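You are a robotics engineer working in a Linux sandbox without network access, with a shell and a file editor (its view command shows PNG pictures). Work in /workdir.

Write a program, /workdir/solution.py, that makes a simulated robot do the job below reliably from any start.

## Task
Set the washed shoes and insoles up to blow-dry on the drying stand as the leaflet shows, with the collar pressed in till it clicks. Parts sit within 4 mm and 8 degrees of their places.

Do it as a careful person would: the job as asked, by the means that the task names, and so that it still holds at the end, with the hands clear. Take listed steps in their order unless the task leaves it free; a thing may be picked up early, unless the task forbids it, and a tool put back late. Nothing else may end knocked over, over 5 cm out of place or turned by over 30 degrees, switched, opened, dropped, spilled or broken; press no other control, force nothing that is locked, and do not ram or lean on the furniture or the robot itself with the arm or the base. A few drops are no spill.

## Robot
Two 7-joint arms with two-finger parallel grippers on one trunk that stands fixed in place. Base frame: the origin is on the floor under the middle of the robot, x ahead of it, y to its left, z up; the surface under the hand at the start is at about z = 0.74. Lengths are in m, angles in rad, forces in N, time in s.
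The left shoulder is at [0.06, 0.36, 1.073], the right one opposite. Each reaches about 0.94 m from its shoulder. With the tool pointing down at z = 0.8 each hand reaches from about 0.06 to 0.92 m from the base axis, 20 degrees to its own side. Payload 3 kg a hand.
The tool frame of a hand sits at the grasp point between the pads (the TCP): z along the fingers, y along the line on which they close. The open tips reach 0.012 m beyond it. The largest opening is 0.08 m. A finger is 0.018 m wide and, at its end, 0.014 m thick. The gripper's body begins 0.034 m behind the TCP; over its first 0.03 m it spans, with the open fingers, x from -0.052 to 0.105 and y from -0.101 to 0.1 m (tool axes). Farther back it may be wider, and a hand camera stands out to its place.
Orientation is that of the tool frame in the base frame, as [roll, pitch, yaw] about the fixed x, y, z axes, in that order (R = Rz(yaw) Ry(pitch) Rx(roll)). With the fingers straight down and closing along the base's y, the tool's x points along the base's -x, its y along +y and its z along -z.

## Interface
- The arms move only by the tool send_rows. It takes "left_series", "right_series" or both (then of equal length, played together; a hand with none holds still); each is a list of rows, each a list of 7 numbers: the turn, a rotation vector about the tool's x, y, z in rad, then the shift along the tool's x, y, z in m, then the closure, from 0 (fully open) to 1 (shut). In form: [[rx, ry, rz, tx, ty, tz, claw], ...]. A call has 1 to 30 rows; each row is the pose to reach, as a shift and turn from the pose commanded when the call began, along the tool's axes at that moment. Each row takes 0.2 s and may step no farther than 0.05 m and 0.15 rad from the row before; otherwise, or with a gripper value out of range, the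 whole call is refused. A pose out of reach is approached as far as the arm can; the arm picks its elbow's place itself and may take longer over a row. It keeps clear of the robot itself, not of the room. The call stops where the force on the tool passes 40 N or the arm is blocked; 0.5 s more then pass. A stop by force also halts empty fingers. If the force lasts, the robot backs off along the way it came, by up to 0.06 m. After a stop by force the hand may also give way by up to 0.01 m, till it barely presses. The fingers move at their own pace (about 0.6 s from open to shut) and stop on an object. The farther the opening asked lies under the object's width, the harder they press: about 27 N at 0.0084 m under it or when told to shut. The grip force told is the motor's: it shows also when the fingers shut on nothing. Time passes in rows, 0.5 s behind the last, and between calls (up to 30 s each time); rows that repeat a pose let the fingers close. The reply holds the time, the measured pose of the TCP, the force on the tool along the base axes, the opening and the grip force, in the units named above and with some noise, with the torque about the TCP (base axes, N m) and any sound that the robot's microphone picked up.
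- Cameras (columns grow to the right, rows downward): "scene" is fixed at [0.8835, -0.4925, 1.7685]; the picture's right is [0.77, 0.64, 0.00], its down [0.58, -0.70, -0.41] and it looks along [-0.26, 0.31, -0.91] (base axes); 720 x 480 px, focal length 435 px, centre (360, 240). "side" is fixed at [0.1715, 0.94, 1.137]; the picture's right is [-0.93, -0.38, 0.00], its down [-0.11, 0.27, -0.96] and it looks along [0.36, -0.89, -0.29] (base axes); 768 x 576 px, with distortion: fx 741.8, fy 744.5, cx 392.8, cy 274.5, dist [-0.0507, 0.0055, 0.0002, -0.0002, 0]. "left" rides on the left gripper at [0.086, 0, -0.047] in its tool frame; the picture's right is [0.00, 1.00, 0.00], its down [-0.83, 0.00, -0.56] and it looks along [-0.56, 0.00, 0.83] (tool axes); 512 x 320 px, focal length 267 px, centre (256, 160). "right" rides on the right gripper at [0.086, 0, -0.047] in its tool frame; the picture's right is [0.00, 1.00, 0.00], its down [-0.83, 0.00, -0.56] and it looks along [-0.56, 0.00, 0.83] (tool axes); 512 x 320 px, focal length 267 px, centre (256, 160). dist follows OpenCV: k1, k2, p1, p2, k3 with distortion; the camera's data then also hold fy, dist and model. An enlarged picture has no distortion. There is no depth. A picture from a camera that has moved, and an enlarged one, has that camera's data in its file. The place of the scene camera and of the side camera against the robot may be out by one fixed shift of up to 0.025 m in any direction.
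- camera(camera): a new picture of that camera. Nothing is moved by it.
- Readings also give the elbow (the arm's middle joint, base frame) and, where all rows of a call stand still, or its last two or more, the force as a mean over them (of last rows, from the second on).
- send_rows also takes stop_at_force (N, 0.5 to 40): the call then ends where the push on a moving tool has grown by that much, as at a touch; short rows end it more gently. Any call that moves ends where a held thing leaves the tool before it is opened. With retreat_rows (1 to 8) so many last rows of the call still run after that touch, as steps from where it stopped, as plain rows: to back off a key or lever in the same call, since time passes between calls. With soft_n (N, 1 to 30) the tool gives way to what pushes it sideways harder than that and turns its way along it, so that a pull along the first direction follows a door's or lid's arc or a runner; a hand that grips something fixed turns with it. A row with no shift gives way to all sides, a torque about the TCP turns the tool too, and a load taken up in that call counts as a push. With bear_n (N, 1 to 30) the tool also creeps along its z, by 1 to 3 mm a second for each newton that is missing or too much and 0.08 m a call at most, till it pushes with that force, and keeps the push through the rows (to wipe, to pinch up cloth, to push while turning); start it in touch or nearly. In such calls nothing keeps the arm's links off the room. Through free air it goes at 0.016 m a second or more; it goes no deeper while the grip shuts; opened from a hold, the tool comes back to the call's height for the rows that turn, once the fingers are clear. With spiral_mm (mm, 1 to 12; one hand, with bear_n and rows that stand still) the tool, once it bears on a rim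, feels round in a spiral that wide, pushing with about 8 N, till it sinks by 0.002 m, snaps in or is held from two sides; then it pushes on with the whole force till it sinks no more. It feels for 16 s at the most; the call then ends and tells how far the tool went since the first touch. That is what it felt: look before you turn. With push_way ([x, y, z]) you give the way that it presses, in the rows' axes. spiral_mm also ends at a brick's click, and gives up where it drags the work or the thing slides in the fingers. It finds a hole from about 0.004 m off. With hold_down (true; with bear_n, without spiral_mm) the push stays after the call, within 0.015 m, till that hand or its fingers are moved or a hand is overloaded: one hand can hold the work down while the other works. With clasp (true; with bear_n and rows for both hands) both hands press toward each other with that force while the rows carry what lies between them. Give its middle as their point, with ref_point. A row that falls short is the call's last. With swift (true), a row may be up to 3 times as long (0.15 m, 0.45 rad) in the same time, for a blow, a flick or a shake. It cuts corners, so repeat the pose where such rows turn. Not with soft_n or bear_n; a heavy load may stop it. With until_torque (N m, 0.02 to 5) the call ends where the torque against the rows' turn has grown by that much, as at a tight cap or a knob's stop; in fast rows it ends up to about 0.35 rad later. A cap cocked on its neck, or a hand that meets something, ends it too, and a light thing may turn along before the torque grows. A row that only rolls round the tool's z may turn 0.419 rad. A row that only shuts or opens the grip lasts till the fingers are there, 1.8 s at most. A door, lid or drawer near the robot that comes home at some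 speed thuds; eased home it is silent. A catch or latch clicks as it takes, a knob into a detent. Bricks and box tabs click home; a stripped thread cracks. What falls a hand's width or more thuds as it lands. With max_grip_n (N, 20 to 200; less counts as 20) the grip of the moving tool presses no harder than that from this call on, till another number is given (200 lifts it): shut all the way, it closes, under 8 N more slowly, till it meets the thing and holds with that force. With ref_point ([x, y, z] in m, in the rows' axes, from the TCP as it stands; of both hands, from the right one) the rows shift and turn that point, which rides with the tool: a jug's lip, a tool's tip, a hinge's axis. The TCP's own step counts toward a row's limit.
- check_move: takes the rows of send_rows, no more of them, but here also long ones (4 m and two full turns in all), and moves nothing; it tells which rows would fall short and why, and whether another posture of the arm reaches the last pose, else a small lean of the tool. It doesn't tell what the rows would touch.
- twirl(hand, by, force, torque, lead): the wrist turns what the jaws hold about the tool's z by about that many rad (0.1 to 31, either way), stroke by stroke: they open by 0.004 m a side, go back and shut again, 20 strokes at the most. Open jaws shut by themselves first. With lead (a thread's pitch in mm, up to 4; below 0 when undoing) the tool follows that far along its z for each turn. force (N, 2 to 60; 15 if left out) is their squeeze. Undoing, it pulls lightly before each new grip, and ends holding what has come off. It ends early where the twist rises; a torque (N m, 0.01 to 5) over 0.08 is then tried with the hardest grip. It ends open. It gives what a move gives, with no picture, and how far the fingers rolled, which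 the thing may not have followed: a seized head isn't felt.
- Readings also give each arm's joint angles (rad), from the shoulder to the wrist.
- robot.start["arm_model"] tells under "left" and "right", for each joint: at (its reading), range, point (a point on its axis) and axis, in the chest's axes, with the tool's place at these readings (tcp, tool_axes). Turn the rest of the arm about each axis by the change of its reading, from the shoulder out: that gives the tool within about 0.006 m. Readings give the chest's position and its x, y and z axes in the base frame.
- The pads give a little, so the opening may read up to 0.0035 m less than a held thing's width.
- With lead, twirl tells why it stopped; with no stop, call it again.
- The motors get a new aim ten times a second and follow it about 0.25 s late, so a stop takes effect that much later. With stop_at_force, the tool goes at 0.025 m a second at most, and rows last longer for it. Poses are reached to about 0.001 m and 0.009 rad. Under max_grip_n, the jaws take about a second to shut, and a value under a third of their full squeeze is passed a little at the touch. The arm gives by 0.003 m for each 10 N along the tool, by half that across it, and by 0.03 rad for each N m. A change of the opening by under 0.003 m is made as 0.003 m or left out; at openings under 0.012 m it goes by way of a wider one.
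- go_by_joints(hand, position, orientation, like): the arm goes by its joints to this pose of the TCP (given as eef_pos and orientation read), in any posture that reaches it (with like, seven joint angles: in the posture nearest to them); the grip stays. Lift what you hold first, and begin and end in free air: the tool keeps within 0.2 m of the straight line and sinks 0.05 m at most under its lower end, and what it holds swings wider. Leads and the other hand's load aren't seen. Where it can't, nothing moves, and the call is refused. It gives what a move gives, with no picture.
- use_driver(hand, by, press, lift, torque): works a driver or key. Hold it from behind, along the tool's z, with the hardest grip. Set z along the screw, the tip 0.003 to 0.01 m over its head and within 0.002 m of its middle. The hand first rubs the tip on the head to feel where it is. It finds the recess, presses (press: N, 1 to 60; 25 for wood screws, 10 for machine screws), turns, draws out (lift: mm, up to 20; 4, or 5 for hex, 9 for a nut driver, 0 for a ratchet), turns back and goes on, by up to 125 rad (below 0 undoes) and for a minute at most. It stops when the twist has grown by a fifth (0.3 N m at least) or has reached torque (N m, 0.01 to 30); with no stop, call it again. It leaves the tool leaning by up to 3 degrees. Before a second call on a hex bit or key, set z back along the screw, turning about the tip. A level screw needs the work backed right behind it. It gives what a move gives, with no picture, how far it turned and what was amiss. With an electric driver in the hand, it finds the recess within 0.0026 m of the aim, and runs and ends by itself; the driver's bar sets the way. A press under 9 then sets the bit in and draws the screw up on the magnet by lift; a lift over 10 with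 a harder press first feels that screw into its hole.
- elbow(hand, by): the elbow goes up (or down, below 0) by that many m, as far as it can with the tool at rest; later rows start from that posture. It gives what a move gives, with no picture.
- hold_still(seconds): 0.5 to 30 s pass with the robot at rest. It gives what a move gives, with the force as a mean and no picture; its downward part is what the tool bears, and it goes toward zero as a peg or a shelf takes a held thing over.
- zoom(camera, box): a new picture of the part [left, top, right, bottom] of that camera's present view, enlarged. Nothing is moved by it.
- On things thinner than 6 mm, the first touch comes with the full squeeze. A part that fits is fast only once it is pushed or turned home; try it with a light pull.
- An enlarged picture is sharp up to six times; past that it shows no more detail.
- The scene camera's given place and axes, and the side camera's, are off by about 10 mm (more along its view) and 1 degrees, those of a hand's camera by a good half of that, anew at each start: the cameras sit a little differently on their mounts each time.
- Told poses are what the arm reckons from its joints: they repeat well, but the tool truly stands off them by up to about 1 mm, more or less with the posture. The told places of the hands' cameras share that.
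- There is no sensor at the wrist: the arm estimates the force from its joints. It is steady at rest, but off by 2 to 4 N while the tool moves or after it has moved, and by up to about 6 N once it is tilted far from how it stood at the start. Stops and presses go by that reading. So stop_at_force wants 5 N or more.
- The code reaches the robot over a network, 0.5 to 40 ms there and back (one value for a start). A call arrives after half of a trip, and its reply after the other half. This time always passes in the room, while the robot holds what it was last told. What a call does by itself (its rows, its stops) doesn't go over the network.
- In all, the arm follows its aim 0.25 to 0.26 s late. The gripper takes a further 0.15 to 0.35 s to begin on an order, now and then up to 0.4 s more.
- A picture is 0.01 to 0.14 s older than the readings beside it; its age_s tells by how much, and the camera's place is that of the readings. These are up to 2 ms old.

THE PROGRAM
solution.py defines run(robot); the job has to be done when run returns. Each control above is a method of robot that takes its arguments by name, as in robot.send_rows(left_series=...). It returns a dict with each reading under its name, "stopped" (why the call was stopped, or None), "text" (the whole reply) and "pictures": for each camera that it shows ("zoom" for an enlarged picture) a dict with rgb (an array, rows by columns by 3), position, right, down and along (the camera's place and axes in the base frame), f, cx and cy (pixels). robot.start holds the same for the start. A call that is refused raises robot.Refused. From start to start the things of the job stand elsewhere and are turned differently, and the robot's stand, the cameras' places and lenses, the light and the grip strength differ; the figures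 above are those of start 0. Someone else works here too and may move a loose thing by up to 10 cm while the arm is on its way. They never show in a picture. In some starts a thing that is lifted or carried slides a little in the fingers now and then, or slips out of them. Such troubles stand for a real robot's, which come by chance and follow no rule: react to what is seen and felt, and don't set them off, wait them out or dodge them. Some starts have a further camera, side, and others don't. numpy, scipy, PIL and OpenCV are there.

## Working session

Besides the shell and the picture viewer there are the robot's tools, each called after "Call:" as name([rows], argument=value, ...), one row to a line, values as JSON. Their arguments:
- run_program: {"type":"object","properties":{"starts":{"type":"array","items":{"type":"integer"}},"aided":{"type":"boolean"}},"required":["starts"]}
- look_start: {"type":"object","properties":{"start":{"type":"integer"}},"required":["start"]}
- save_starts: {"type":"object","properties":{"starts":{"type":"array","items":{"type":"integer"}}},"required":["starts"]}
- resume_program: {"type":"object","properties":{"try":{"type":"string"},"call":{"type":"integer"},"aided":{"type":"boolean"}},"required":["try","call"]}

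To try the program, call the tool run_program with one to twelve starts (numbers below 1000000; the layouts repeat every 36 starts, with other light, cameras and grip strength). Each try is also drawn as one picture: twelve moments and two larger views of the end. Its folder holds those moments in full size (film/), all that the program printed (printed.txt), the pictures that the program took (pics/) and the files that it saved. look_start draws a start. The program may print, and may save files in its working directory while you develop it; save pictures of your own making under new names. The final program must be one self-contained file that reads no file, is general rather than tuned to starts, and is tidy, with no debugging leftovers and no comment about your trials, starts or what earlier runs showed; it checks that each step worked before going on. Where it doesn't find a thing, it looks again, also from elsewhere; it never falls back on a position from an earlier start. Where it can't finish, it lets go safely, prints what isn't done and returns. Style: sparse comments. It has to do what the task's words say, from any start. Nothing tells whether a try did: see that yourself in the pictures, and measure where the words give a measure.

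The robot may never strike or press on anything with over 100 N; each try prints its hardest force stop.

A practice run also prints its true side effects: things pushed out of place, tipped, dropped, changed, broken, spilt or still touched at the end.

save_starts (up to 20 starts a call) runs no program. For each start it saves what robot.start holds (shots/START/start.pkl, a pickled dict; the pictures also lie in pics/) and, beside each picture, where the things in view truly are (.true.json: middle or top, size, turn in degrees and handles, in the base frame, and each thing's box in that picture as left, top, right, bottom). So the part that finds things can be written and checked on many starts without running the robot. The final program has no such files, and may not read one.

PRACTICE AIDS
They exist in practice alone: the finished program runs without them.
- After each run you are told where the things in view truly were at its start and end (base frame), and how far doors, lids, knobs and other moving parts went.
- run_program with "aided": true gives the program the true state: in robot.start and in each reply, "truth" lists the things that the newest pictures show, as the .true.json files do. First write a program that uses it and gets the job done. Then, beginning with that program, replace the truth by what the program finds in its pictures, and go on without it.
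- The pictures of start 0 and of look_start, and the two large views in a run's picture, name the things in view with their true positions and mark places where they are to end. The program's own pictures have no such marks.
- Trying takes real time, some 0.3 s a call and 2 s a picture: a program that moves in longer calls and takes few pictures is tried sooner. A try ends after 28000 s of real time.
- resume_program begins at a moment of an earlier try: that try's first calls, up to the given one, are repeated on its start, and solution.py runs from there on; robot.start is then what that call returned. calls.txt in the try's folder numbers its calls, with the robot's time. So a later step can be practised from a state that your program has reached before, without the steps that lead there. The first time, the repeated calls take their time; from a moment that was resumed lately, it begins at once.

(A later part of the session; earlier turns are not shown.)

Call:
run_program(starts=[369,371,366,356], aided=true)

```text
start 369: the program ran to its end; ended at 1402 s after 1001 calls; force stops 0; side effects: none; picture: runs/103_start369/film.png
truly, at the start (base frame, m): drying stand middle [0.623, 0.01, 0.761], turned -90.0 degrees; washed green shoe middle [0.513, 0.317, 0.774], turned -99.0 degrees; washed insole middle [0.72, 0.304, 0.782], turned -90.0 degrees; pipe joiner middle [0.744, -0.432, 0.771], turned 26.0 degrees; air spout middle [0.644, -0.254, 0.768], turned 92.0 degrees; washed green shoe middle [0.854, 0.365, 0.774], turned 97.0 degrees; washed insole middle [0.76, 0.303, 0.782], turned -90.0 degrees; pipe joiner middle [0.466, 0.051, 0.771], turned -46.0 degrees; air spout middle [0.434, -0.227, 0.768], turned -82.0 degrees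; scent cartridge middle [0.59, -0.424, 0.751], turned 175.0 degrees; travel hair dryer middle [0.733, -0.319, 0.783], turned 127.0 degrees; dryer collar middle [0.518, -0.322, 0.76], turned 58.0 degrees; wooden insole holder middle [0.742, 0.304, 0.76], turned -90.0 degrees; wooden dryer holder middle [0.747, -0.249, 0.758], turned -90.0 degrees; leaflet middle [0.916, 0.015, 0.873], turned -87.0 degrees
truly, at the end (base frame, m): drying stand middle [0.623, 0.01, 0.761], turned -90.0 degrees; washed green shoe middle [0.667, 0.07, 0.786], turned -90.0 degrees; washed insole middle [0.52, 0.071, 0.784], turned -90.0 degrees; pipe joiner middle [0.668, -0.057, 0.789], turned 55.0 degrees; air spout middle [0.581, -0.017, 0.822], turned -91.0 degrees; washed green shoe middle [0.578, 0.07, 0.786], turned -90.0 degrees; washed insole middle [0.727, 0.066, 0.784], turned -90.0 degrees; pipe joiner middle [0.58, -0.057, 0.789], turned -79.0 degrees; air spout middle [0.667, -0.017, 0.822], turned -89.0 degrees; scent cartridge middle [0.623, -0.123, 0.769], turned -90.0 degrees; travel hair dryer middle [0.623, -0.165, 0.856], turned -90.0 degrees; dryer collar middle [0.623, -0.122, 0.794], turned 79.0 degrees
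Not in place: insole
sho 1.2/0/0 sho 0.5/0/0 ins 1.1/0/3 ins 5.3/0/5 joi 1.0/0/3 joi 0.8/0/2 spo 4.4/-1/4 spo 4.0/1/4 car 1.5/0/0 col 0.7/0/0 dry 1.1/0/1
real 743 robot 1402 calls 1000 q3 0.93

start 371: the program ran to its end; ended at 806 s after 659 calls; force stops 0; side effects: none; picture: runs/103_start371/film.png
truly, at the start (base frame, m): drying stand middle [0.551, 0.076, 0.761], turned -7.0 degrees; washed green shoe middle [0.536, 0.378, 0.774], turned -126.0 degrees; washed insole middle [0.818, 0.4, 0.782], turned -90.0 degrees; pipe joiner middle [0.75, -0.331, 0.771], turned -120.0 degrees; air spout middle [0.806, 0.023, 0.768], turned -134.0 degrees; washed green shoe middle [0.733, 0.333, 0.774], turned -79.0 degrees; washed insole middle [0.858, 0.4, 0.782], turned -90.0 degrees; pipe joiner middle [0.537, -0.233, 0.771], turned -144.0 degrees; air spout middle [0.524, -0.128, 0.768], turned -176.0 degrees; scent cartridge middle [0.639, -0.166, 0.751], turned -171.0 degrees; travel hair dryer middle [0.85, -0.172, 0.817], turned -87.0 degrees; dryer collar middle [0.736, -0.19, 0.76], turned -158.0 degrees; wooden dryer holder middle [0.847, -0.127, 0.758], turned -87.0 degrees; wooden insole holder middle [0.839, 0.4, 0.76], turned -90.0 degrees
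truly, at the end (base frame, m): drying stand middle [0.551, 0.076, 0.761], turned -7.0 degrees; washed green shoe middle [0.496, 0.126, 0.786], turned -6.0 degrees; washed insole middle [0.502, 0.186, 0.784], turned -7.0 degrees; pipe joiner middle [0.613, 0.024, 0.789], turned -118.0 degrees; air spout middle [0.574, 0.028, 0.822], turned -6.0 degrees; washed green shoe middle [0.485, 0.04, 0.786], turned -6.0 degrees; washed insole middle [0.479, -0.021, 0.784], turned -7.0 degrees; pipe joiner middle [0.623, 0.111, 0.789], turned -85.0 degrees; air spout middle [0.583, 0.116, 0.822], turned -6.0 degrees; scent cartridge middle [0.681, 0.061, 0.769], turned 173.0 degrees; travel hair dryer middle [0.726, 0.056, 0.855], turned -6.0 degrees; dryer collar middle [0.682, 0.061, 0.794], turned -107.0 degrees
All parts are in place.
sho 2.4/1/0 sho 1.3/1/0 ins 2.4/0/5 ins 1.7/0/4 joi 1.1/0/2 joi 1.4/0/3 spo 3.7/1/4 spo 4.4/1/4 car 1.5/0/0 col 0.5/0/0 dry 1.5/1/2
real 411 robot 806 calls 658 q3 0.58

start 366: the program ran to its end; ended at 1460 s after 1002 calls; force stops 0; side effects: none; picture: runs/103_start366/film.png
truly, at the start (base frame, m): drying stand middle [0.788, 0.129, 0.761], turned -90.0 degrees; washed green shoe middle [0.615, 0.445, 0.774], turned 117.0 degrees; washed insole middle [0.844, 0.432, 0.782], turned -93.0 degrees; pipe joiner middle [0.701, -0.4, 0.771], turned -39.0 degrees; air spout middle [0.629, -0.154, 0.768], turned 37.0 degrees; washed green shoe middle [0.755, 0.418, 0.774], turned -97.0 degrees; washed insole middle [0.884, 0.43, 0.782], turned -93.0 degrees; pipe joiner middle [0.498, -0.044, 0.771], turned -168.0 degrees; air spout middle [0.789, -0.318, 0.768], turned -76.0 degrees; scent cartridge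 middle [0.588, -0.27, 0.751], turned 68.0 degrees; travel hair dryer middle [0.774, -0.105, 0.762], turned 14.0 degrees; dryer collar middle [0.705, -0.27, 0.76], turned -88.0 degrees; wooden insole holder middle [0.866, 0.431, 0.76], turned -93.0 degrees
truly, at the end (base frame, m): drying stand middle [0.788, 0.129, 0.761], turned -90.0 degrees; washed green shoe middle [0.744, 0.19, 0.786], turned -90.0 degrees; washed insole middle [0.888, 0.191, 0.784], turned -90.0 degrees; pipe joiner middle [0.832, 0.062, 0.789], turned 124.0 degrees; air spout middle [0.832, 0.101, 0.822], turned -91.0 degrees; washed green shoe middle [0.831, 0.187, 0.786], turned -90.0 degrees; washed insole middle [0.684, 0.19, 0.784], turned -90.0 degrees; pipe joiner middle [0.744, 0.061, 0.789], turned -157.0 degrees; air spout middle [0.743, 0.101, 0.822], turned -90.0 degrees; scent cartridge middle [0.788, -0.004, 0.769], turned 90.0 degrees; travel hair dryer middle [0.788, -0.048, 0.855], turned -89.0 degrees; dryer collar middle [0.787, -0.003, 0.794], turned -59.0 degrees
All parts are in place.
sho 1.6/0/0 sho 1.6/0/0 ins 1.9/0/3 ins 3.5/0/5 joi 0.5/0/2 joi 1.6/0/3 spo 3.7/0/4 spo 3.9/-1/4 car 1.1/0/0 col 0.4/0/0 dry 2.5/1/3
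real 923 robot 1460 calls 1001 q3 0.76

start 356: the program ran to its end; ended at 889 s after 700 calls; force stops 0; side effects: none; picture: runs/103_start356/film.png
truly, at the start (base frame, m): drying stand middle [0.619, 0.052, 0.761], turned -86.0 degrees; washed green shoe middle [0.446, 0.335, 0.774], turned -7.0 degrees; washed insole middle [0.718, 0.354, 0.782], turned -88.0 degrees; pipe joiner middle [0.412, -0.001, 0.771], turned 165.0 degrees; air spout middle [0.635, -0.204, 0.768], turned -78.0 degrees; washed green shoe middle [0.632, 0.404, 0.774], turned -106.0 degrees; washed insole middle [0.758, 0.355, 0.782], turned -88.0 degrees; pipe joiner middle [0.517, -0.18, 0.771], turned 51.0 degrees; air spout middle [0.36, -0.282, 0.768], turned 29.0 degrees; scent cartridge middle [0.487, -0.292, 0.751], turned -52.0 degrees; travel hair dryer middle [0.826, -0.262, 0.762], turned -134.0 degrees; dryer collar middle [0.573, -0.312, 0.76], turned -133.0 degrees; wooden insole holder middle [0.739, 0.354, 0.76], turned -88.0 degrees; leaflet middle [0.902, 0.147, 0.873], turned -88.0 degrees; wooden dryer holder middle [0.738, -0.19, 0.758], turned -90.0 degrees
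truly, at the end (base frame, m): drying stand middle [0.62, 0.052, 0.761], turned -86.0 degrees; washed green shoe middle [0.66, 0.115, 0.786], turned -85.0 degrees; washed insole middle [0.512, 0.106, 0.784], turned -86.0 degrees; pipe joiner middle [0.58, -0.018, 0.789], turned 160.0 degrees; air spout middle [0.666, 0.027, 0.822], turned -86.0 degrees; washed green shoe middle [0.573, 0.109, 0.786], turned -86.0 degrees; washed insole middle [0.719, 0.118, 0.784], turned -86.0 degrees; pipe joiner middle [0.668, -0.012, 0.789], turned 71.0 degrees; air spout middle [0.579, 0.021, 0.822], turned -87.0 degrees; scent cartridge middle [0.629, -0.08, 0.769], turned -86.0 degrees; travel hair dryer middle [0.631, -0.123, 0.856], turned -86.0 degrees; dryer collar middle [0.628, -0.08, 0.794], turned -105.0 degrees
All parts are in place.
sho 1.3/0/0 sho 0.7/1/0 ins 1.7/0/3 ins 2.0/0/3 joi 0.6/0/2 joi 0.6/0/2 spo 3.4/-1/4 spo 3.3/0/4 car 0.8/0/0 col 0.8/0/0 dry 1.3/0/1
real 463 robot 889 calls 699 q3 0.90
```

```bash
cd /workdir; grep -n "mounts" runs/103_start369/log.txt | cut -c1-200; grep "insole\|fit stand\|MISHAP\|placed\|SINK\|TAKE\|touch\|put:" runs/103_start369/log.txt | awk -F'[[ ]' '$2>190 && $2<300' | cut -c1-170 | head -50; echo ......; grep "insole\|fit stand\|MISHAP\|placed\|SINK\|TAKE\|touch\|put:\|plan" runs/103_start369/log.txt | awk -F'[[ ]' '$2>560' | grep -v "grip insole" | cut -c1-170 | head -150
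```

```text
6:[36 49s] mounts {'left': array([-3.5 ,  4.3 ,  0.22,  0.42, -0.22,  0.02]), 'right': array([-10.33,  -1.7 ,  11.47,   0.19,  -0.11,  -0.21])} cpu 0.1
72:[61 110s] mounts {'left': array([-3.5 ,  4.3 ,  0.21,  0.36, -0.27,  0.  ]), 'right': array([-10.36,  -1.74,  11.44,   0.42,  -0.27,  -0.25])} cpu 0.1
73:[61 110s] mounts {'left': array([-3.5 ,  4.3 ,  0.12,  0.43, -0.25, -0.04]), 'right': array([-10.29,  -1.9 ,  10.8 ,   0.59,  -0.44,  -0.1 ])} cpu 1.7
[194 292s] touch: left 0.9
[194 292s] put: left 0.9
[197 295s]  fit stand 1 q 0.94 [623.6  10.7  -0.    0.   -0.  -89.8] moved 0.7 0.0
[199 295s]  fit stand 1 q 0.34 [623.6  12.9  -0.    0.   -0.  -89.8] moved 2.1 0.0
[199 295s]  fit insole 2 q 0.69 [722.2  72.3  12.2  -6.3  -0.1 -90.6] moved 3.7 6.4
[199 295s]  fit insole 2 q 0.87 [721.5  72.5  12.   -8.2  -0.  -90.6] moved 4.0 3.3
[199 295s] placed [ 1.1 -4.3 -0.  -8.2 -0.  -0.8] [1.2 8.2] truth-est [5.6 1.  1.3] tilt 5/8
[199 295s] plan insole 16.0 1 Stop
[204 306s] TAKE left insole grasp [10.  0. 39.  0.  0.  0.] opening 20 tool [721.9 294.7  49.    0.    0.  -90. ]
[206 309s]  fit insole 1 q 0.98 [721.9 304.7  10.    3.5  -0.  -90.1] moved 0.0 0.2
[208 310s]  fit insole 1 q 0.96 [721.7 304.7  10.    3.4  -0.  -90.2] moved 0.2 0.2
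[215 318s]  grip insole q 1.00 delta [-0.  -0.4  0.  -0.   0.  -0. ]
[219 325s]  fit stand 1 q 0.92 [623.8  10.4  -0.    0.   -0.  -89.8] moved 2.5 0.1
[226 335s]  fit stand 1 q 0.44 [623.9   3.6  -0.    0.   -0.  -89.8] moved 6.8 0.0
[226 335s] across insole 0.77 [-7.   0.  -0.   0.  -0.4 -0. ] truth-est [0.4 0.1 0.8] tilt 6/6
[228 340s]  fit stand 1 q 0.87 [623.8   9.   -0.    0.   -0.  -89.7] moved 5.4 0.1
[228 340s]  fit stand 1 q 0.92 [623.7  10.6  -0.    0.   -0.  -89.8] moved 1.6 0.1
[230 340s]  fit stand 1 q 0.33 [623.7   8.2  -0.    0.   -0.  -89.8] moved 2.4 0.0
[230 340s] across insole 0.73 [ 0.2 -0.  -0.1  0.   0.  -0. ] truth-est [-7.2  0.8  0.9] tilt 6/6
[236 352s] touch: left -0.2
[236 352s] put: left -0.2
[239 356s]  fit stand 1 q 0.91 [623.5  11.   -0.    0.   -0.  -89.9] moved 2.8 0.1
[241 356s]  fit stand 1 q 0.44 [623.5   6.2  -0.    0.   -0.  -89.9] moved 4.8 0.0
[241 356s]  fit insole 2 q 0.50 [519.7  70.2  12.   -0.5  -0.  -91.6] moved 4.1 1.8
[241 356s]  fit insole 2 q 0.77 [519.9  69.7  12.    3.2  -0.  -90.7] moved 3.6 2.0
[241 356s] placed [-3.4 -1.   0.   3.2 -0.  -0.8] [3.6 3.3] truth-est [-5.2  0.8  0.7] tilt 5/3
[241 356s] plan insole 19.5 1 Stop
[246 372s] TAKE left insole grasp [30.  0. 48.  0. 15.  0.] opening 15 tool [517.6  39.7  60.    3.1  15.  -89.9]
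[248 373s]  fit insole 1 q 0.92 [519.2  69.7  12.    1.8  -0.  -90.7] moved 0.8 1.4
[250 374s]  fit insole 1 q 0.94 [522.2  69.6  12.    5.2  -0.  -90. ] moved 3.0 3.4
[252 375s]  fit insole 1 q 0.93 [522.   69.6  12.    5.4  -0.  -89.9] moved 0.2 0.2
[258 382s]  grip insole q 1.00 delta [ 0.  -0.3  0.   0.   0.  -0. ]
[262 385s]  fit stand 1 q 0.92 [623.7   8.4  -0.    0.   -0.  -89.9] moved 2.2 0.1
[269 394s]  fit stand 1 q 0.59 [623.7   5.9  -0.    0.   -0.  -89.9] moved 2.6 0.0
[269 394s] across insole 0.72 [-1.  -0.  -0.3  0.   0.  -0. ] truth-est [-5.  -0.2 -0.1] tilt 3/3
[274 401s] touch: left 0.2
[274 401s] put: left 0.2
[277 405s]  fit stand 1 q 0.92 [623.6  10.7  -0.    0.   -0.  -90. ] moved 4.8 0.1
[279 405s]  fit stand 1 q 0.66 [623.6   6.2  -0.    0.   -0.  -90. ] moved 4.5 0.0
[279 405s]  fit insole 2 q 0.46 [522.5  65.2  11.9   1.9   0.  -91.8] moved 1.8 2.6
[279 405s]  fit insole 2 q 0.58 [523.7  62.3  12.1  -0.2  -0.  -91. ] moved 5.1 4.9
[279 405s]  fit insole 2 q 0.84 [522.3  64.7  12.    4.7  -0.  -90. ] moved 1.9 0.3
[279 405s] placed [ 1.8  1.1  0.   4.7 -0.  -0. ] [1.9 4.7] truth-est [-6.2 -0.7  0.9] tilt 4/5
[282 412s] TAKE right joiner grasp [ 0.  0. 53.  0.  0.  0.] opening 38 tool [ 743.6 -430.3   53.     0.     0.    39.5]
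......
[563 794s]  fit stand 1 q 0.95 [623.9  10.6  -0.   -0.    0.  -90. ] moved 1.1 0.2
[571 801s] touch: left 26.4
[576 804s]  fit stand 1 q 0.93 [623.8  10.6  -0.   -0.    0.  -89.9] moved 0.1 0.0
[581 807s] touch: left 26.4
[585 818s]   SPIRAL ['the left tool went since the first touch: [0.0009, -0.0027, -0.027]', 'stopped in row 8 (left hand): it sank and bears again, or is held from two si
[585 818s] put: left -0.7
[592 826s]  fit stand 1 q 0.94 [623.7  11.   -0.   -0.    0.  -89.9] moved 0.4 0.1
[594 826s] placed [  2.   -0.8  -1.8   1.5   0.3 -42.6] [32.8 42.6] truth-est [-0.5 -0.4  1.9] tilt 2/2
[609 854s]  fit stand 3 q 0.60 [621.9  12.2  -0.   -0.    0.  -89.8] moved 2.2 0.1
[609 854s]  fit stand 3 q 0.70 [621.3  12.8  -0.   -0.    0.  -89.5] moved 0.8 0.3
[609 854s]  fit insole 3 q 0.74 [519.7  72.6  12.    3.8  -0.  -89.8] moved 2.1 0.9
[609 854s]  fit insole 3 q 0.76 [721.   70.2  12.   -5.7  -0.  -89.5] moved 3.4 2.6
[609 854s] plan insole 22.5 1 Stop
[613 872s] TAKE left insole grasp [-15.   0.  34.   0. -15.   0.] opening 11 tool [723.4  85.2  45.9  -6.2 -14.9 -87.9]
[616 878s]  fit insole 1 q 0.70 [719.2  70.2  12.   -6.4  -0.  -90. ] moved 1.8 0.9
[618 879s]  fit insole 1 q 0.77 [718.6  70.2  12.   -6.8  -0.  -90.4] moved 0.6 0.5
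[620 882s] MISHAP the hand met something on its way to the insole
[624 889s] TRUTH off washed insole 209.4 [727.  67.  44.] -90.0 5
[631 898s]  fit stand 3 q 0.66 [622.5  10.8  -0.   -0.    0.  -89.7] moved 2.3 0.2
[631 898s]  fit stand 3 q 0.78 [623.4  10.8  -0.   -0.   -0.  -89.9] moved 0.9 0.2
[631 898s] find insole 1.17 [725.1  66.4  12.   -4.4  -0.  -89.6]
[643 922s] find insole 1.36 [724.3  65.8  12.   -5.6  -0.  -89.8]
[654 942s]  fit stand 3 q 0.80 [623.3  10.9  -0.   -0.   -0.  -89.8] moved 0.1 0.1
[654 942s]  fit insole 3 q 0.94 [522.1  71.1  12.    4.5  -0.  -89.7] moved 0.2 0.9
[654 942s]  fit insole 3 q 0.95 [724.7  66.7  12.   -5.   -0.  -89.7] moved 0.8 0.7
[654 942s] plan insole 24.5 1 Stop
[654 942s] TAKE left insole grasp [-15.   0.  34.   0.  15. 180.] opening 15 tool [725.9  81.7  46.    3.1  15.   91.2]
[657 958s]  fit insole 1 q 0.91 [724.7  66.7  12.   -5.   -0.  -89.8] moved 0.0 0.1
[659 959s]  fit insole 1 q 0.94 [724.5  66.7  12.   -5.   -0.  -89.8] moved 0.2 0.1
[675 976s]  fit stand 1 q 0.35 [623.3  12.5  -0.   -0.   -0.  -89.8] moved 1.6 0.0
[675 976s] across insole 0.82 [-8.2  0.  -1.6 -0.   2.7  0. ] truth-est [ 0.  -0.6  0.7] tilt 3/3
[680 981s] touch: left 1.8
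[680 981s] put: left 1.8
[683 985s]  fit stand 1 q 0.92 [622.9  10.5  -0.   -0.   -0.  -89.9] moved 2.0 0.1
[685 985s]  fit stand 1 q 0.24 [622.9  11.5  -0.   -0.   -0.  -89.9] moved 0.9 0.0
[685 985s]  fit insole 2 q 0.72 [723.   72.7  12.   -1.6   0.  -89.2] moved 2.3 1.7
[685 985s]  fit insole 2 q 0.79 [724.5  72.2  12.   -4.5   0.  -90. ] moved 0.4 0.5
[685 985s] placed [-0.3 -0.7  0.  -4.5  0.  -0.1] [0.8 4.5] truth-est [4.4 0.  0.8] tilt 4/4
[685 985s] plan spout 12.0 1 Stop
[691 994s] TAKE left spout grasp [17.  0. 47.  0.  0.  0.] opening 40 tool [577.8 -31.9 102.    0.4  -4.7 -86.8]
[708 1013s]  fit stand 1 q 0.91 [623.5  11.4  -0.   -0.   -0.  -89.7] moved 0.6 0.2
[714 1018s] touch: left 1.1
[715 1021s] put: left 0.4
[718 1025s]  fit stand 1 q 0.86 [623.7  11.4  -0.   -0.   -0.  -89.9] moved 0.2 0.2
[719 1025s] placed [-0.2  0.2  0.  -0.  -0.  -0.3] [0.4 0.3] truth-est [ 0.7 -0.   0.1] tilt 4/4
[719 1025s] plan dryer 12.1 1 Stop
[719 1025s] TAKE left dryer grasp [  0.   0. 112.   0.   0.  20.] opening 76.4 tool [ 620.7 -125.1  156.7    0.8    1.5 -112.5]
[745 1051s] touch: left 0.2
[746 1053s] put: left 0.2
[754 1062s] placed [ 0.1  0.3  0.  -0.   0.   0.6] [0.8 0.6] truth-est [ 0.7 -0.7  0.1] tilt 2/2
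[774 1092s]  fit stand 3 q 0.80 [623.4  11.   -0.   -0.   -0.  -89.8] moved 0.6 0.1
[774 1092s]  fit insole 3 q 0.94 [522.2  71.3  12.    4.7  -0.  -89.7] moved 0.1 0.1
[774 1092s]  fit insole 3 q 0.92 [724.7  68.1  12.   -4.3   0.  -89.7] moved 3.8 0.2
[774 1092s] plan insole 23.7 1 Stop
[774 1092s] TAKE left insole grasp [-15.   0.  34.   0.  15. 180.] opening 11 tool [725.9  83.1  46.    3.1  15.   91.1]
[777 1108s]  fit insole 1 q 0.97 [724.7  68.1  12.   -4.5   0.  -89.9] moved 0.0 0.2
[779 1109s]  fit insole 1 q 0.97 [724.8  68.1  12.   -4.4   0.  -89.8] moved 0.1 0.1
[798 1128s]  fit stand 1 q 0.32 [623.3  12.8  -0.    0.   -0.  -89.8] moved 1.8 0.0
[798 1128s] across insole 0.78 [-9.6  0.  -0.8 -0.   1.7  0. ] truth-est [-0.8 -0.2 -0. ] tilt 3/3
[803 1134s] touch: left 0.1
[803 1134s] put: left 0.1
[806 1138s]  fit stand 1 q 0.88 [622.9  10.5  -0.    0.   -0.  -89.9] moved 2.4 0.0
[808 1138s]  fit stand 1 q 0.19 [622.9  12.2  -0.    0.   -0.  -89.9] moved 1.7 0.0
[808 1138s]  fit insole 2 q 0.71 [723.5  71.2  12.   -0.9  -0.  -89.1] moved 2.3 1.2
[808 1138s]  fit insole 2 q 0.81 [724.9  70.8  12.   -3.9  -0.  -89.8] moved 1.9 1.1
[808 1138s] placed [ 1.9 -0.3  0.  -3.9 -0.   0. ] [2.  3.9] truth-est [ 5.  -0.   0.8] tilt 4/4
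[808 1138s] plan spout 12.1 1 Stop
[815 1147s] TAKE left spout grasp [17.  0. 47.  0.  0.  0.] opening 40 tool [668.7 -30.6 102.   -0.9  -4.8 -94.1]
[831 1167s]  fit stand 1 q 0.85 [622.6  11.5  -0.    0.   -0.  -89.9] moved 0.7 0.0
[837 1172s] touch: left 0.7
[838 1174s] put: left 0.7
[841 1178s]  fit stand 1 q 0.89 [622.7  11.2  -0.   -0.   -0.  -89.8] moved 0.2 0.0
[842 1178s] placed [-0.4  1.3  0.  -0.  -0.  -0.5] [1.4 0.5] truth-est [ 0.8 -0.1  0.1] tilt 4/4
[859 1205s]  fit stand 3 q 0.81 [623.4  11.2  -0.    0.   -0.  -89.7] moved 0.7 0.1
[859 1205s]  fit insole 3 q 0.92 [522.2  71.4  12.    3.5  -0.  -89.6] moved 0.3 1.1
[859 1205s]  fit insole 3 q 0.97 [724.9  66.7  12.   -3.9  -0.  -89.6] moved 3.3 0.1
[859 1205s] plan insole 23.7 1 Stop
[859 1205s] TAKE left insole grasp [-15.   0.  34.   0.  15. 180.] opening 11 tool [726.1  81.7  46.    3.1  15.   91.2]
[862 1220s]  fit insole 1 q 1.00 [725.1  66.7  12.   -3.9  -0.  -89.8] moved 0.1 0.2
[864 1221s]  fit insole 1 q 0.99 [724.9  66.7  12.   -3.9  -0.  -89.8] moved 0.1 0.1
[881 1239s]  fit stand 1 q 0.34 [623.4  12.3  -0.    0.   -0.  -89.7] moved 1.2 0.0
[881 1239s] across insole 0.79 [-6.9  0.   0.4 -0.   0.2 -0. ] truth-est [ 1.1 -0.7  1. ] tilt 3/3
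[886 1244s] touch: left -2.0
[886 1244s] put: left -2.0
[889 1248s]  fit stand 1 q 0.88 [623.6  10.1  -0.    0.   -0.  -89.9] moved 2.3 0.1
[891 1248s]  fit stand 1 q 0.25 [623.6  11.   -0.    0.   -0.  -89.9] moved 1.0 0.0
[891 1248s]  fit insole 2 q 0.74 [723.6  70.2  11.9  -1.2   0.  -89. ] moved 2.7 1.5
[891 1248s]  fit insole 2 q 0.81 [724.4  70.6  12.   -4.8   0.  -89.9] moved 1.4 0.2
[891 1248s] placed [ 1.  -1.5  0.  -4.8  0.  -0. ] [1.1 4.8] truth-est [ 4.7 -0.1  0.8] tilt 5/5
[906 1271s]  fit stand 3 q 0.53 [622.8  11.8  -0.    0.   -0.  -90.2] moved 1.1 0.3
[906 1271s]  fit stand 3 q 0.64 [618.8  12.4  -0.    0.   -0.  -89.9] moved 1.1 0.3
[917 1291s]  fit stand 3 q 0.56 [619.3  12.2  -0.    0.   -0.  -89.8] moved 0.6 0.1
[917 1291s]  fit stand 3 q 0.62 [622.3  12.5  -0.    0.   -0.  -89.9] moved 2.1 0.1
[917 1291s]  fit insole 3 q 0.80 [520.4  73.4  12.    3.5  -0.  -89.5] moved 1.0 0.2
[917 1291s]  fit insole 2 q 0.67 [722.2  69.7  12.   -4.3  -0.  -89.4] moved 2.5 0.7
[917 1291s] plan spout 12.1 1 Stop
[921 1304s] TAKE left spout grasp [17.  0. 47.  0.  0.  0.] opening 40 tool [666.7 -30.7 101.2  -2.7  -3.7 -90.3]
[939 1323s]  fit stand 1 q 0.81 [622.7  11.4  -0.    0.   -0.  -89.8] moved 1.2 0.1
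[945 1328s] touch: left 0.8
[946 1330s] put: left 0.4
[949 1334s]  fit stand 1 q 0.87 [622.9  11.   -0.    0.   -0.  -89.7] moved 0.5 0.1
[950 1334s] placed [ 0.2  0.1 -0.   0.  -0.   0.2] [0.2 0.2] truth-est [ 0.1 -0.2  0.2] tilt 4/4
[950 1334s] plan dryer 12.0 1 Stop
[950 1334s] TAKE left dryer grasp [  0.   0. 112.   0.   0.   0.] opening 76.4 tool [ 626.9 -123.4  158.7   -0.     2.7  -88.9]
[971 1355s] touch: left 0.2
[972 1357s] put: left 0.2
[980 1366s] placed [-2.   0.2 -0.1  0.   0.  -0.4] [2.  0.4] truth-est [ 1.3 -0.9  1.1] tilt 1/2
[997 1391s]  fit stand 3 q 0.79 [623.2  11.1  -0.   -0.   -0.  -89.9] moved 0.4 0.2
[997 1391s]  fit insole 3 q 0.94 [522.2  71.5  12.    3.6  -0.  -89.7] moved 1.1 0.2
[997 1391s]  fit insole 3 q 0.95 [724.5  65.9  12.   -4.9  -0.  -89.6] moved 2.8 0.9
[1000 1402s] END insole [0.4 3.6]
[1000 1402s] END insole [5.8 4.9]
[1000 1402s] TRUE insole [-0.5 -0.7  0.8] 0.0 3
[1000 1402s] TRUE insole [5.  1.5 0.8] 0.0 5
```

```bash
cd /workdir && cp bak/final_src23.py solution.py && diff -r src bak/src23 && echo same; sed -n 120,200p src/c_vision.py; grep mounts runs/09[01]_*/log.txt | head -40
```

```text
same
        total += step
        thing.T = frame @ twist(step) @ inv(frame) @ thing.T
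    return hits / max(tries, 20)


def best_fit(thing, views, others, starts, spread, frame=None, enough=1):
    """Fits from each start in turn till one does well enough, keeps the best pose and returns its share.

    Poses are compared by the length of outline that bears them out, so that none wins by hiding a part.
    """
    fits = []
    for thing.T in starts:
        share = fit(thing, views, others, NARROWING, spread, frame)
        shown = sum(len(view.outline(thing, others)[0]) for view in views)
        fits.append(((share - 0.45 - 0.025 * bool(fits)) * shown ** 0.7, share, thing.T))
        if share > enough:
            break
    _, share, thing.T = max(fits, key=first)
    return share


def locate_fingers(arm, views):
    """Shifts the camera on its mount until the dark pads of the open hand lie where the views show them."""
    view = next(view for view in views if view.arm is arm)
    light = np.mean([view.smooth.sum(2) for view in views if view.arm is arm], 0)
    rim = np.vstack([np.linspace((9, 49.4, 7.6), (9.1, 49.4, -3.4), 8), np.linspace((9, 43, 9.4), (9, 48, 9.4), 8)])
    outward = np.repeat([(0, 1, 0), (0, 0, 1.4)], 8, 0)
    rim, outward = (np.vstack([half, half * (1, -1, 1)]) for half in (rim, outward))
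    for step, count in ((1.4, 15), (0.4, 6), (0.1, 6)):
        shifts = np.array(list(itertools.product(np.arange(-count, count + 1) * step, repeat=3)))
        contrast = 0
        for side in (1, -1):
            points = apply(view.tool, rim + side * max(step, 0.35) * outward - shifts[:, None])
            pixels = view.project(points)[0]
            contrast += side * sample(light, pixels).sum(1)
        arm.mount = shift(*shifts[contrast.argmax()]) @ arm.mount


def calibrate(arms, things, views, reaches):
    """Corrects the turn of the hands' cameras about the fingers together with the poses of the things."""
    stiffness = (np.concatenate([t.spread for t in things] + [[0.015] * 3] * len(arms)) + 1e-6) ** -2.0
    total = np.zeros(len(stiffness))
    for reach in reaches:
        normal, pull = np.diag(stiffness), -stiffness * total
        for (k, thing), view in itertools.product(enumerate(things), views):
            terms = view.edge_terms(thing, [t for t in things if t is not thing], reach, thing.level)[0]
            unknowns = np.r_[6 * k + np.arange(6), 6 * len(things) + 3 * arms.index(view.arm) + np.arange(3)]
            normal[np.ix_(unknowns, unknowns)] += terms[:, :9] * thing.kind.trust
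            pull[unknowns] += terms[:, 9] * thing.kind.trust
        steps = np.linalg.solve(normal, pull)
        total += steps
        for thing, step in zip(things, steps[:6 * len(things)].reshape(-1, 6)):
            thing.T = thing.level @ twist(step) @ inv(thing.level) @ thing.T
        for arm, step in zip(arms, steps[6 * len(things):].reshape(-1, 3)):
            arm.mount = twist(np.r_[0, 0, 0, step]) @ arm.mount
runs/090_start330/log.txt:[49 54s] mounts {'left': array([ 5.11,  3.36, -7.81, -0.22, -0.02, -0.15]), 'right': array([-2.73,  4.18, -1.91, -0.27,  0.26,  0.26])} cpu 0.1
runs/090_start330/log.txt:[85 114s] mounts {'left': array([ 5.1 ,  3.36, -7.81, -0.18,  0.04, -0.14]), 'right': array([-2.73,  4.17, -1.91, -0.4 ,  0.39,  0.26])} cpu 0.1
runs/090_start330/log.txt:[85 114s] mounts {'left': array([ 5.1 ,  3.37, -7.81, -0.15,  0.05, -0.15]), 'right': array([-2.83,  4.27, -1.81, -0.39,  0.45,  0.27])} cpu 2.0
runs/090_start331/log.txt:[39 49s] mounts {'left': array([-1.81, -1.49,  1.3 , -0.11, -0.17, -0.12]), 'right': array([0.89, 2.8 , 3.3 , 0.07, 0.28, 0.45])} cpu 0.1
runs/090_start331/log.txt:[64 102s] mounts {'left': array([-1.81, -1.5 ,  1.29, -0.07, -0.24, -0.03]), 'right': array([0.9 , 2.8 , 3.3 , 0.07, 0.37, 0.46])} cpu 0.1
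runs/090_start331/log.txt:[64 102s] mounts {'left': array([-1.81, -1.5 ,  1.4 ,  0.01, -0.15, -0.1 ]), 'right': array([0.8 , 3.  , 3.4 , 0.14, 0.41, 0.43])} cpu 2.1
runs/090_start332/log.txt:[43 51s] mounts {'left': array([ 4.11, -1.62, -4.88, -0.54, -0.02,  0.3 ]), 'right': array([-8.09, -1.24, -0.7 , -0.13, -0.01,  0.25])} cpu 0.1
runs/090_start332/log.txt:[72 101s] mounts {'left': array([ 4.12, -1.64, -4.87, -0.67, -0.09,  0.3 ]), 'right': array([-8.09, -1.24, -0.71, -0.11, -0.06,  0.3 ])} cpu 0.1
runs/090_start332/log.txt:[72 101s] mounts {'left': array([ 4.31, -1.64, -6.08, -0.78,  0.03,  0.35]), 'right': array([-8.09, -1.05, -0.8 , -0.09, -0.02,  0.34])} cpu 2.2
runs/090_start333/log.txt:[39 50s] mounts {'left': array([-2.69, -0.89,  6.71, -0.07,  0.09, -0.14]), 'right': array([-3.31, -0.7 ,  9.21, -0.58, -0.03, -0.05])} cpu 0.1
runs/090_start333/log.txt:[65 103s] mounts {'left': array([-2.69, -0.9 ,  6.7 , -0.  ,  0.08,  0.03]), 'right': array([-3.29, -0.68,  9.21, -0.71,  0.06, -0.19])} cpu 0.2
runs/090_start333/log.txt:[65 103s] mounts {'left': array([-2.68, -0.9 ,  6.71,  0.  ,  0.14,  0.04]), 'right': array([-3.28, -0.87,  8.72, -0.75,  0.13, -0.19])} cpu 2.3
runs/090_start334/log.txt:[39 50s] mounts {'left': array([ 0.8 ,  1.12, -1.79,  0.43, -0.15,  0.14]), 'right': array([ 1.31,  0.13,  5.9 , -0.29,  0.1 ,  0.  ])} cpu 0.1
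runs/090_start334/log.txt:[65 104s] mounts {'left': array([ 0.81,  1.11, -1.79,  0.43, -0.29,  0.12]), 'right': array([ 1.3 ,  0.15,  5.9 , -0.45,  0.01,  0.15])} cpu 0.1
runs/090_start334/log.txt:[65 104s] mounts {'left': array([ 0.91,  1.22, -1.89,  0.51, -0.34,  0.14]), 'right': array([ 1.3 ,  0.27,  5.4 , -0.62,  0.05,  0.31])} cpu 1.9
runs/090_start335/log.txt:[65 70s] mounts {'left': array([-3.06,  7.5 ,  2.16,  0.22,  0.51, -0.19]), 'right': array([ 0.29,  0.7 , -0.2 ,  0.06,  0.32,  0.34])} cpu 0.1
runs/090_start335/log.txt:[110 135s] mounts {'left': array([-3.05,  7.51,  2.15,  0.22,  0.43, -0.25]), 'right': array([ 0.29,  0.7 , -0.2 ,  0.03,  0.44,  0.5 ])} cpu 0.1
runs/090_start335/log.txt:[110 135s] mounts {'left': array([-3.05,  7.41,  2.15,  0.16,  0.46, -0.25]), 'right': array([ 0.29,  0.9 , -0.2 ,  0.09,  0.51,  0.6 ])} cpu 1.9
runs/090_start336/log.txt:[35 46s] mounts {'left': array([ 1.8 , -2.66, -5.57, -0.6 , -0.08, -0.14]), 'right': array([-2.83, -1.4 ,  2.77,  0.25, -0.47, -0.14])} cpu 0.1
runs/090_start336/log.txt:[61 99s] mounts {'left': array([ 1.82, -2.66, -5.56, -0.66, -0.17,  0.02]), 'right': array([-2.83, -1.41,  2.77,  0.29, -0.45, -0.18])} cpu 0.1
runs/090_start336/log.txt:[61 99s] mounts {'left': array([ 1.82, -2.66, -5.57, -0.66, -0.15,  0.06]), 'right': array([-2.82, -1.51,  2.77,  0.3 , -0.4 , -0.19])} cpu 2.1
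runs/090_start337/log.txt:[42 52s] mounts {'left': array([ 1.3 ,  0.09,  0.6 ,  0.18,  0.17, -0.32]), 'right': array([ 0.02, -1.67, 10.41, -0.17,  0.2 , -0.41])} cpu 0.1
runs/090_start337/log.txt:[70 105s] mounts {'left': array([ 1.3 ,  0.09,  0.6 ,  0.16,  0.19, -0.37]), 'right': array([ 0.  , -1.69, 10.4 , -0.06,  0.06, -0.39])} cpu 0.1
runs/090_start337/log.txt:[70 105s] mounts {'left': array([ 1.3 , -0.11,  0.5 ,  0.1 ,  0.21, -0.5 ]), 'right': array([-0.01, -1.9 , 10.5 , -0.02,  0.01, -0.43])} cpu 2.1
runs/090_start338/log.txt:[40 55s] mounts {'left': array([-12.83,   8.31,   7.1 ,  -0.13,   0.07,  -0.41]), 'right': array([-2.1 , -0.66, -5.49, -0.44,  0.08,  0.36])} cpu 0.1
runs/090_start338/log.txt:[63 101s] mounts {'left': array([-12.84,   8.33,   7.07,  -0.19,  -0.03,  -0.45]), 'right': array([-2.11, -0.66, -5.49, -0.43,  0.1 ,  0.4 ])} cpu 0.1
runs/090_start338/log.txt:[63 101s] mounts {'left': array([-12.73,   8.14,   6.97,  -0.23,   0.03,  -0.48]), 'right': array([-2.1 , -0.46, -4.89, -0.42,  0.07,  0.45])} cpu 2.1
runs/090_start339/log.txt:[37 48s] mounts {'left': array([ 3.65,  5.56, 11.81,  0.19,  0.2 , -0.09]), 'right': array([  2.14,  -0.66, -15.89,  -0.2 ,  -0.14,  -0.03])} cpu 0.1
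runs/090_start339/log.txt:[63 99s] mounts {'left': array([ 3.66,  5.54, 11.81,  0.22,  0.22, -0.16]), 'right': array([  2.15,  -0.66, -15.89,  -0.2 ,  -0.17,  -0.06])} cpu 0.1
runs/090_start339/log.txt:[63 99s] mounts {'left': array([ 3.58,  5.54, 11.9 ,  0.25,  0.33, -0.12]), 'right': array([  2.14,  -0.77, -15.99,  -0.25,  -0.15,  -0.08])} cpu 1.9
runs/090_start340/log.txt:[38 51s] mounts {'left': array([  6.69,   1.12, -12.3 ,   0.07,   0.02,   0.04]), 'right': array([ 9.45,  2.78, -7.49, -0.45, -0.21, -0.38])} cpu 0.1
runs/090_start340/log.txt:[61 104s] mounts {'left': array([  6.73,   1.14, -12.28,   0.12,  -0.16,   0.09]), 'right': array([ 9.45,  2.79, -7.49, -0.41, -0.21, -0.38])} cpu 0.1
runs/090_start340/log.txt:[61 104s] mounts {'left': array([  6.81,   1.16, -12.23,   0.15,  -0.54,   0.26]), 'right': array([ 9.45,  2.59, -7.48, -0.34, -0.22, -0.43])} cpu 2.0
runs/090_start341/log.txt:[37 49s] mounts {'left': array([ 3.55, -8.75, -7.97, -0.34,  0.32, -0.06]), 'right': array([-2.89,  1.58,  7.21,  0.21,  0.09, -0.04])} cpu 0.1
runs/090_start341/log.txt:[62 100s] mounts {'left': array([ 3.52, -8.78, -7.95, -0.52,  0.5 , -0.07]), 'right': array([-2.89,  1.57,  7.21,  0.23,  0.1 , -0.01])} cpu 0.2
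runs/090_start341/log.txt:[62 100s] mounts {'left': array([ 3.42, -8.78, -7.84, -0.61,  0.61,  0.04]), 'right': array([-2.88,  1.57,  7.11,  0.22,  0.15, -0.02])} cpu 2.0
runs/091_start342/log.txt:[33 43s] mounts {'left': array([-1.59, -0.81, -0.61,  0.08, -0.27,  0.22]), 'right': array([-2.6 , -3.08, -2.32,  0.23, -0.12, -0.15])} cpu 0.1
runs/091_start342/log.txt:[56 92s] mounts {'left': array([-1.59, -0.81, -0.61,  0.03, -0.3 ,  0.22]), 'right': array([-2.6 , -3.08, -2.32,  0.27, -0.21, -0.19])} cpu 0.2
runs/091_start342/log.txt:[56 92s] mounts {'left': array([-1.59, -0.71, -0.61,  0.05, -0.25,  0.25]), 'right': array([-2.7 , -3.18, -2.32,  0.24, -0.14, -0.18])} cpu 2.4
runs/091_start343/log.txt:[35 46s] mounts {'left': array([-2.62,  2.5 , -4.19,  0.04,  0.26,  0.11]), 'right': array([-0.46,  6.5 ,  0.62,  0.13,  0.29, -0.37])} cpu 0.1
```

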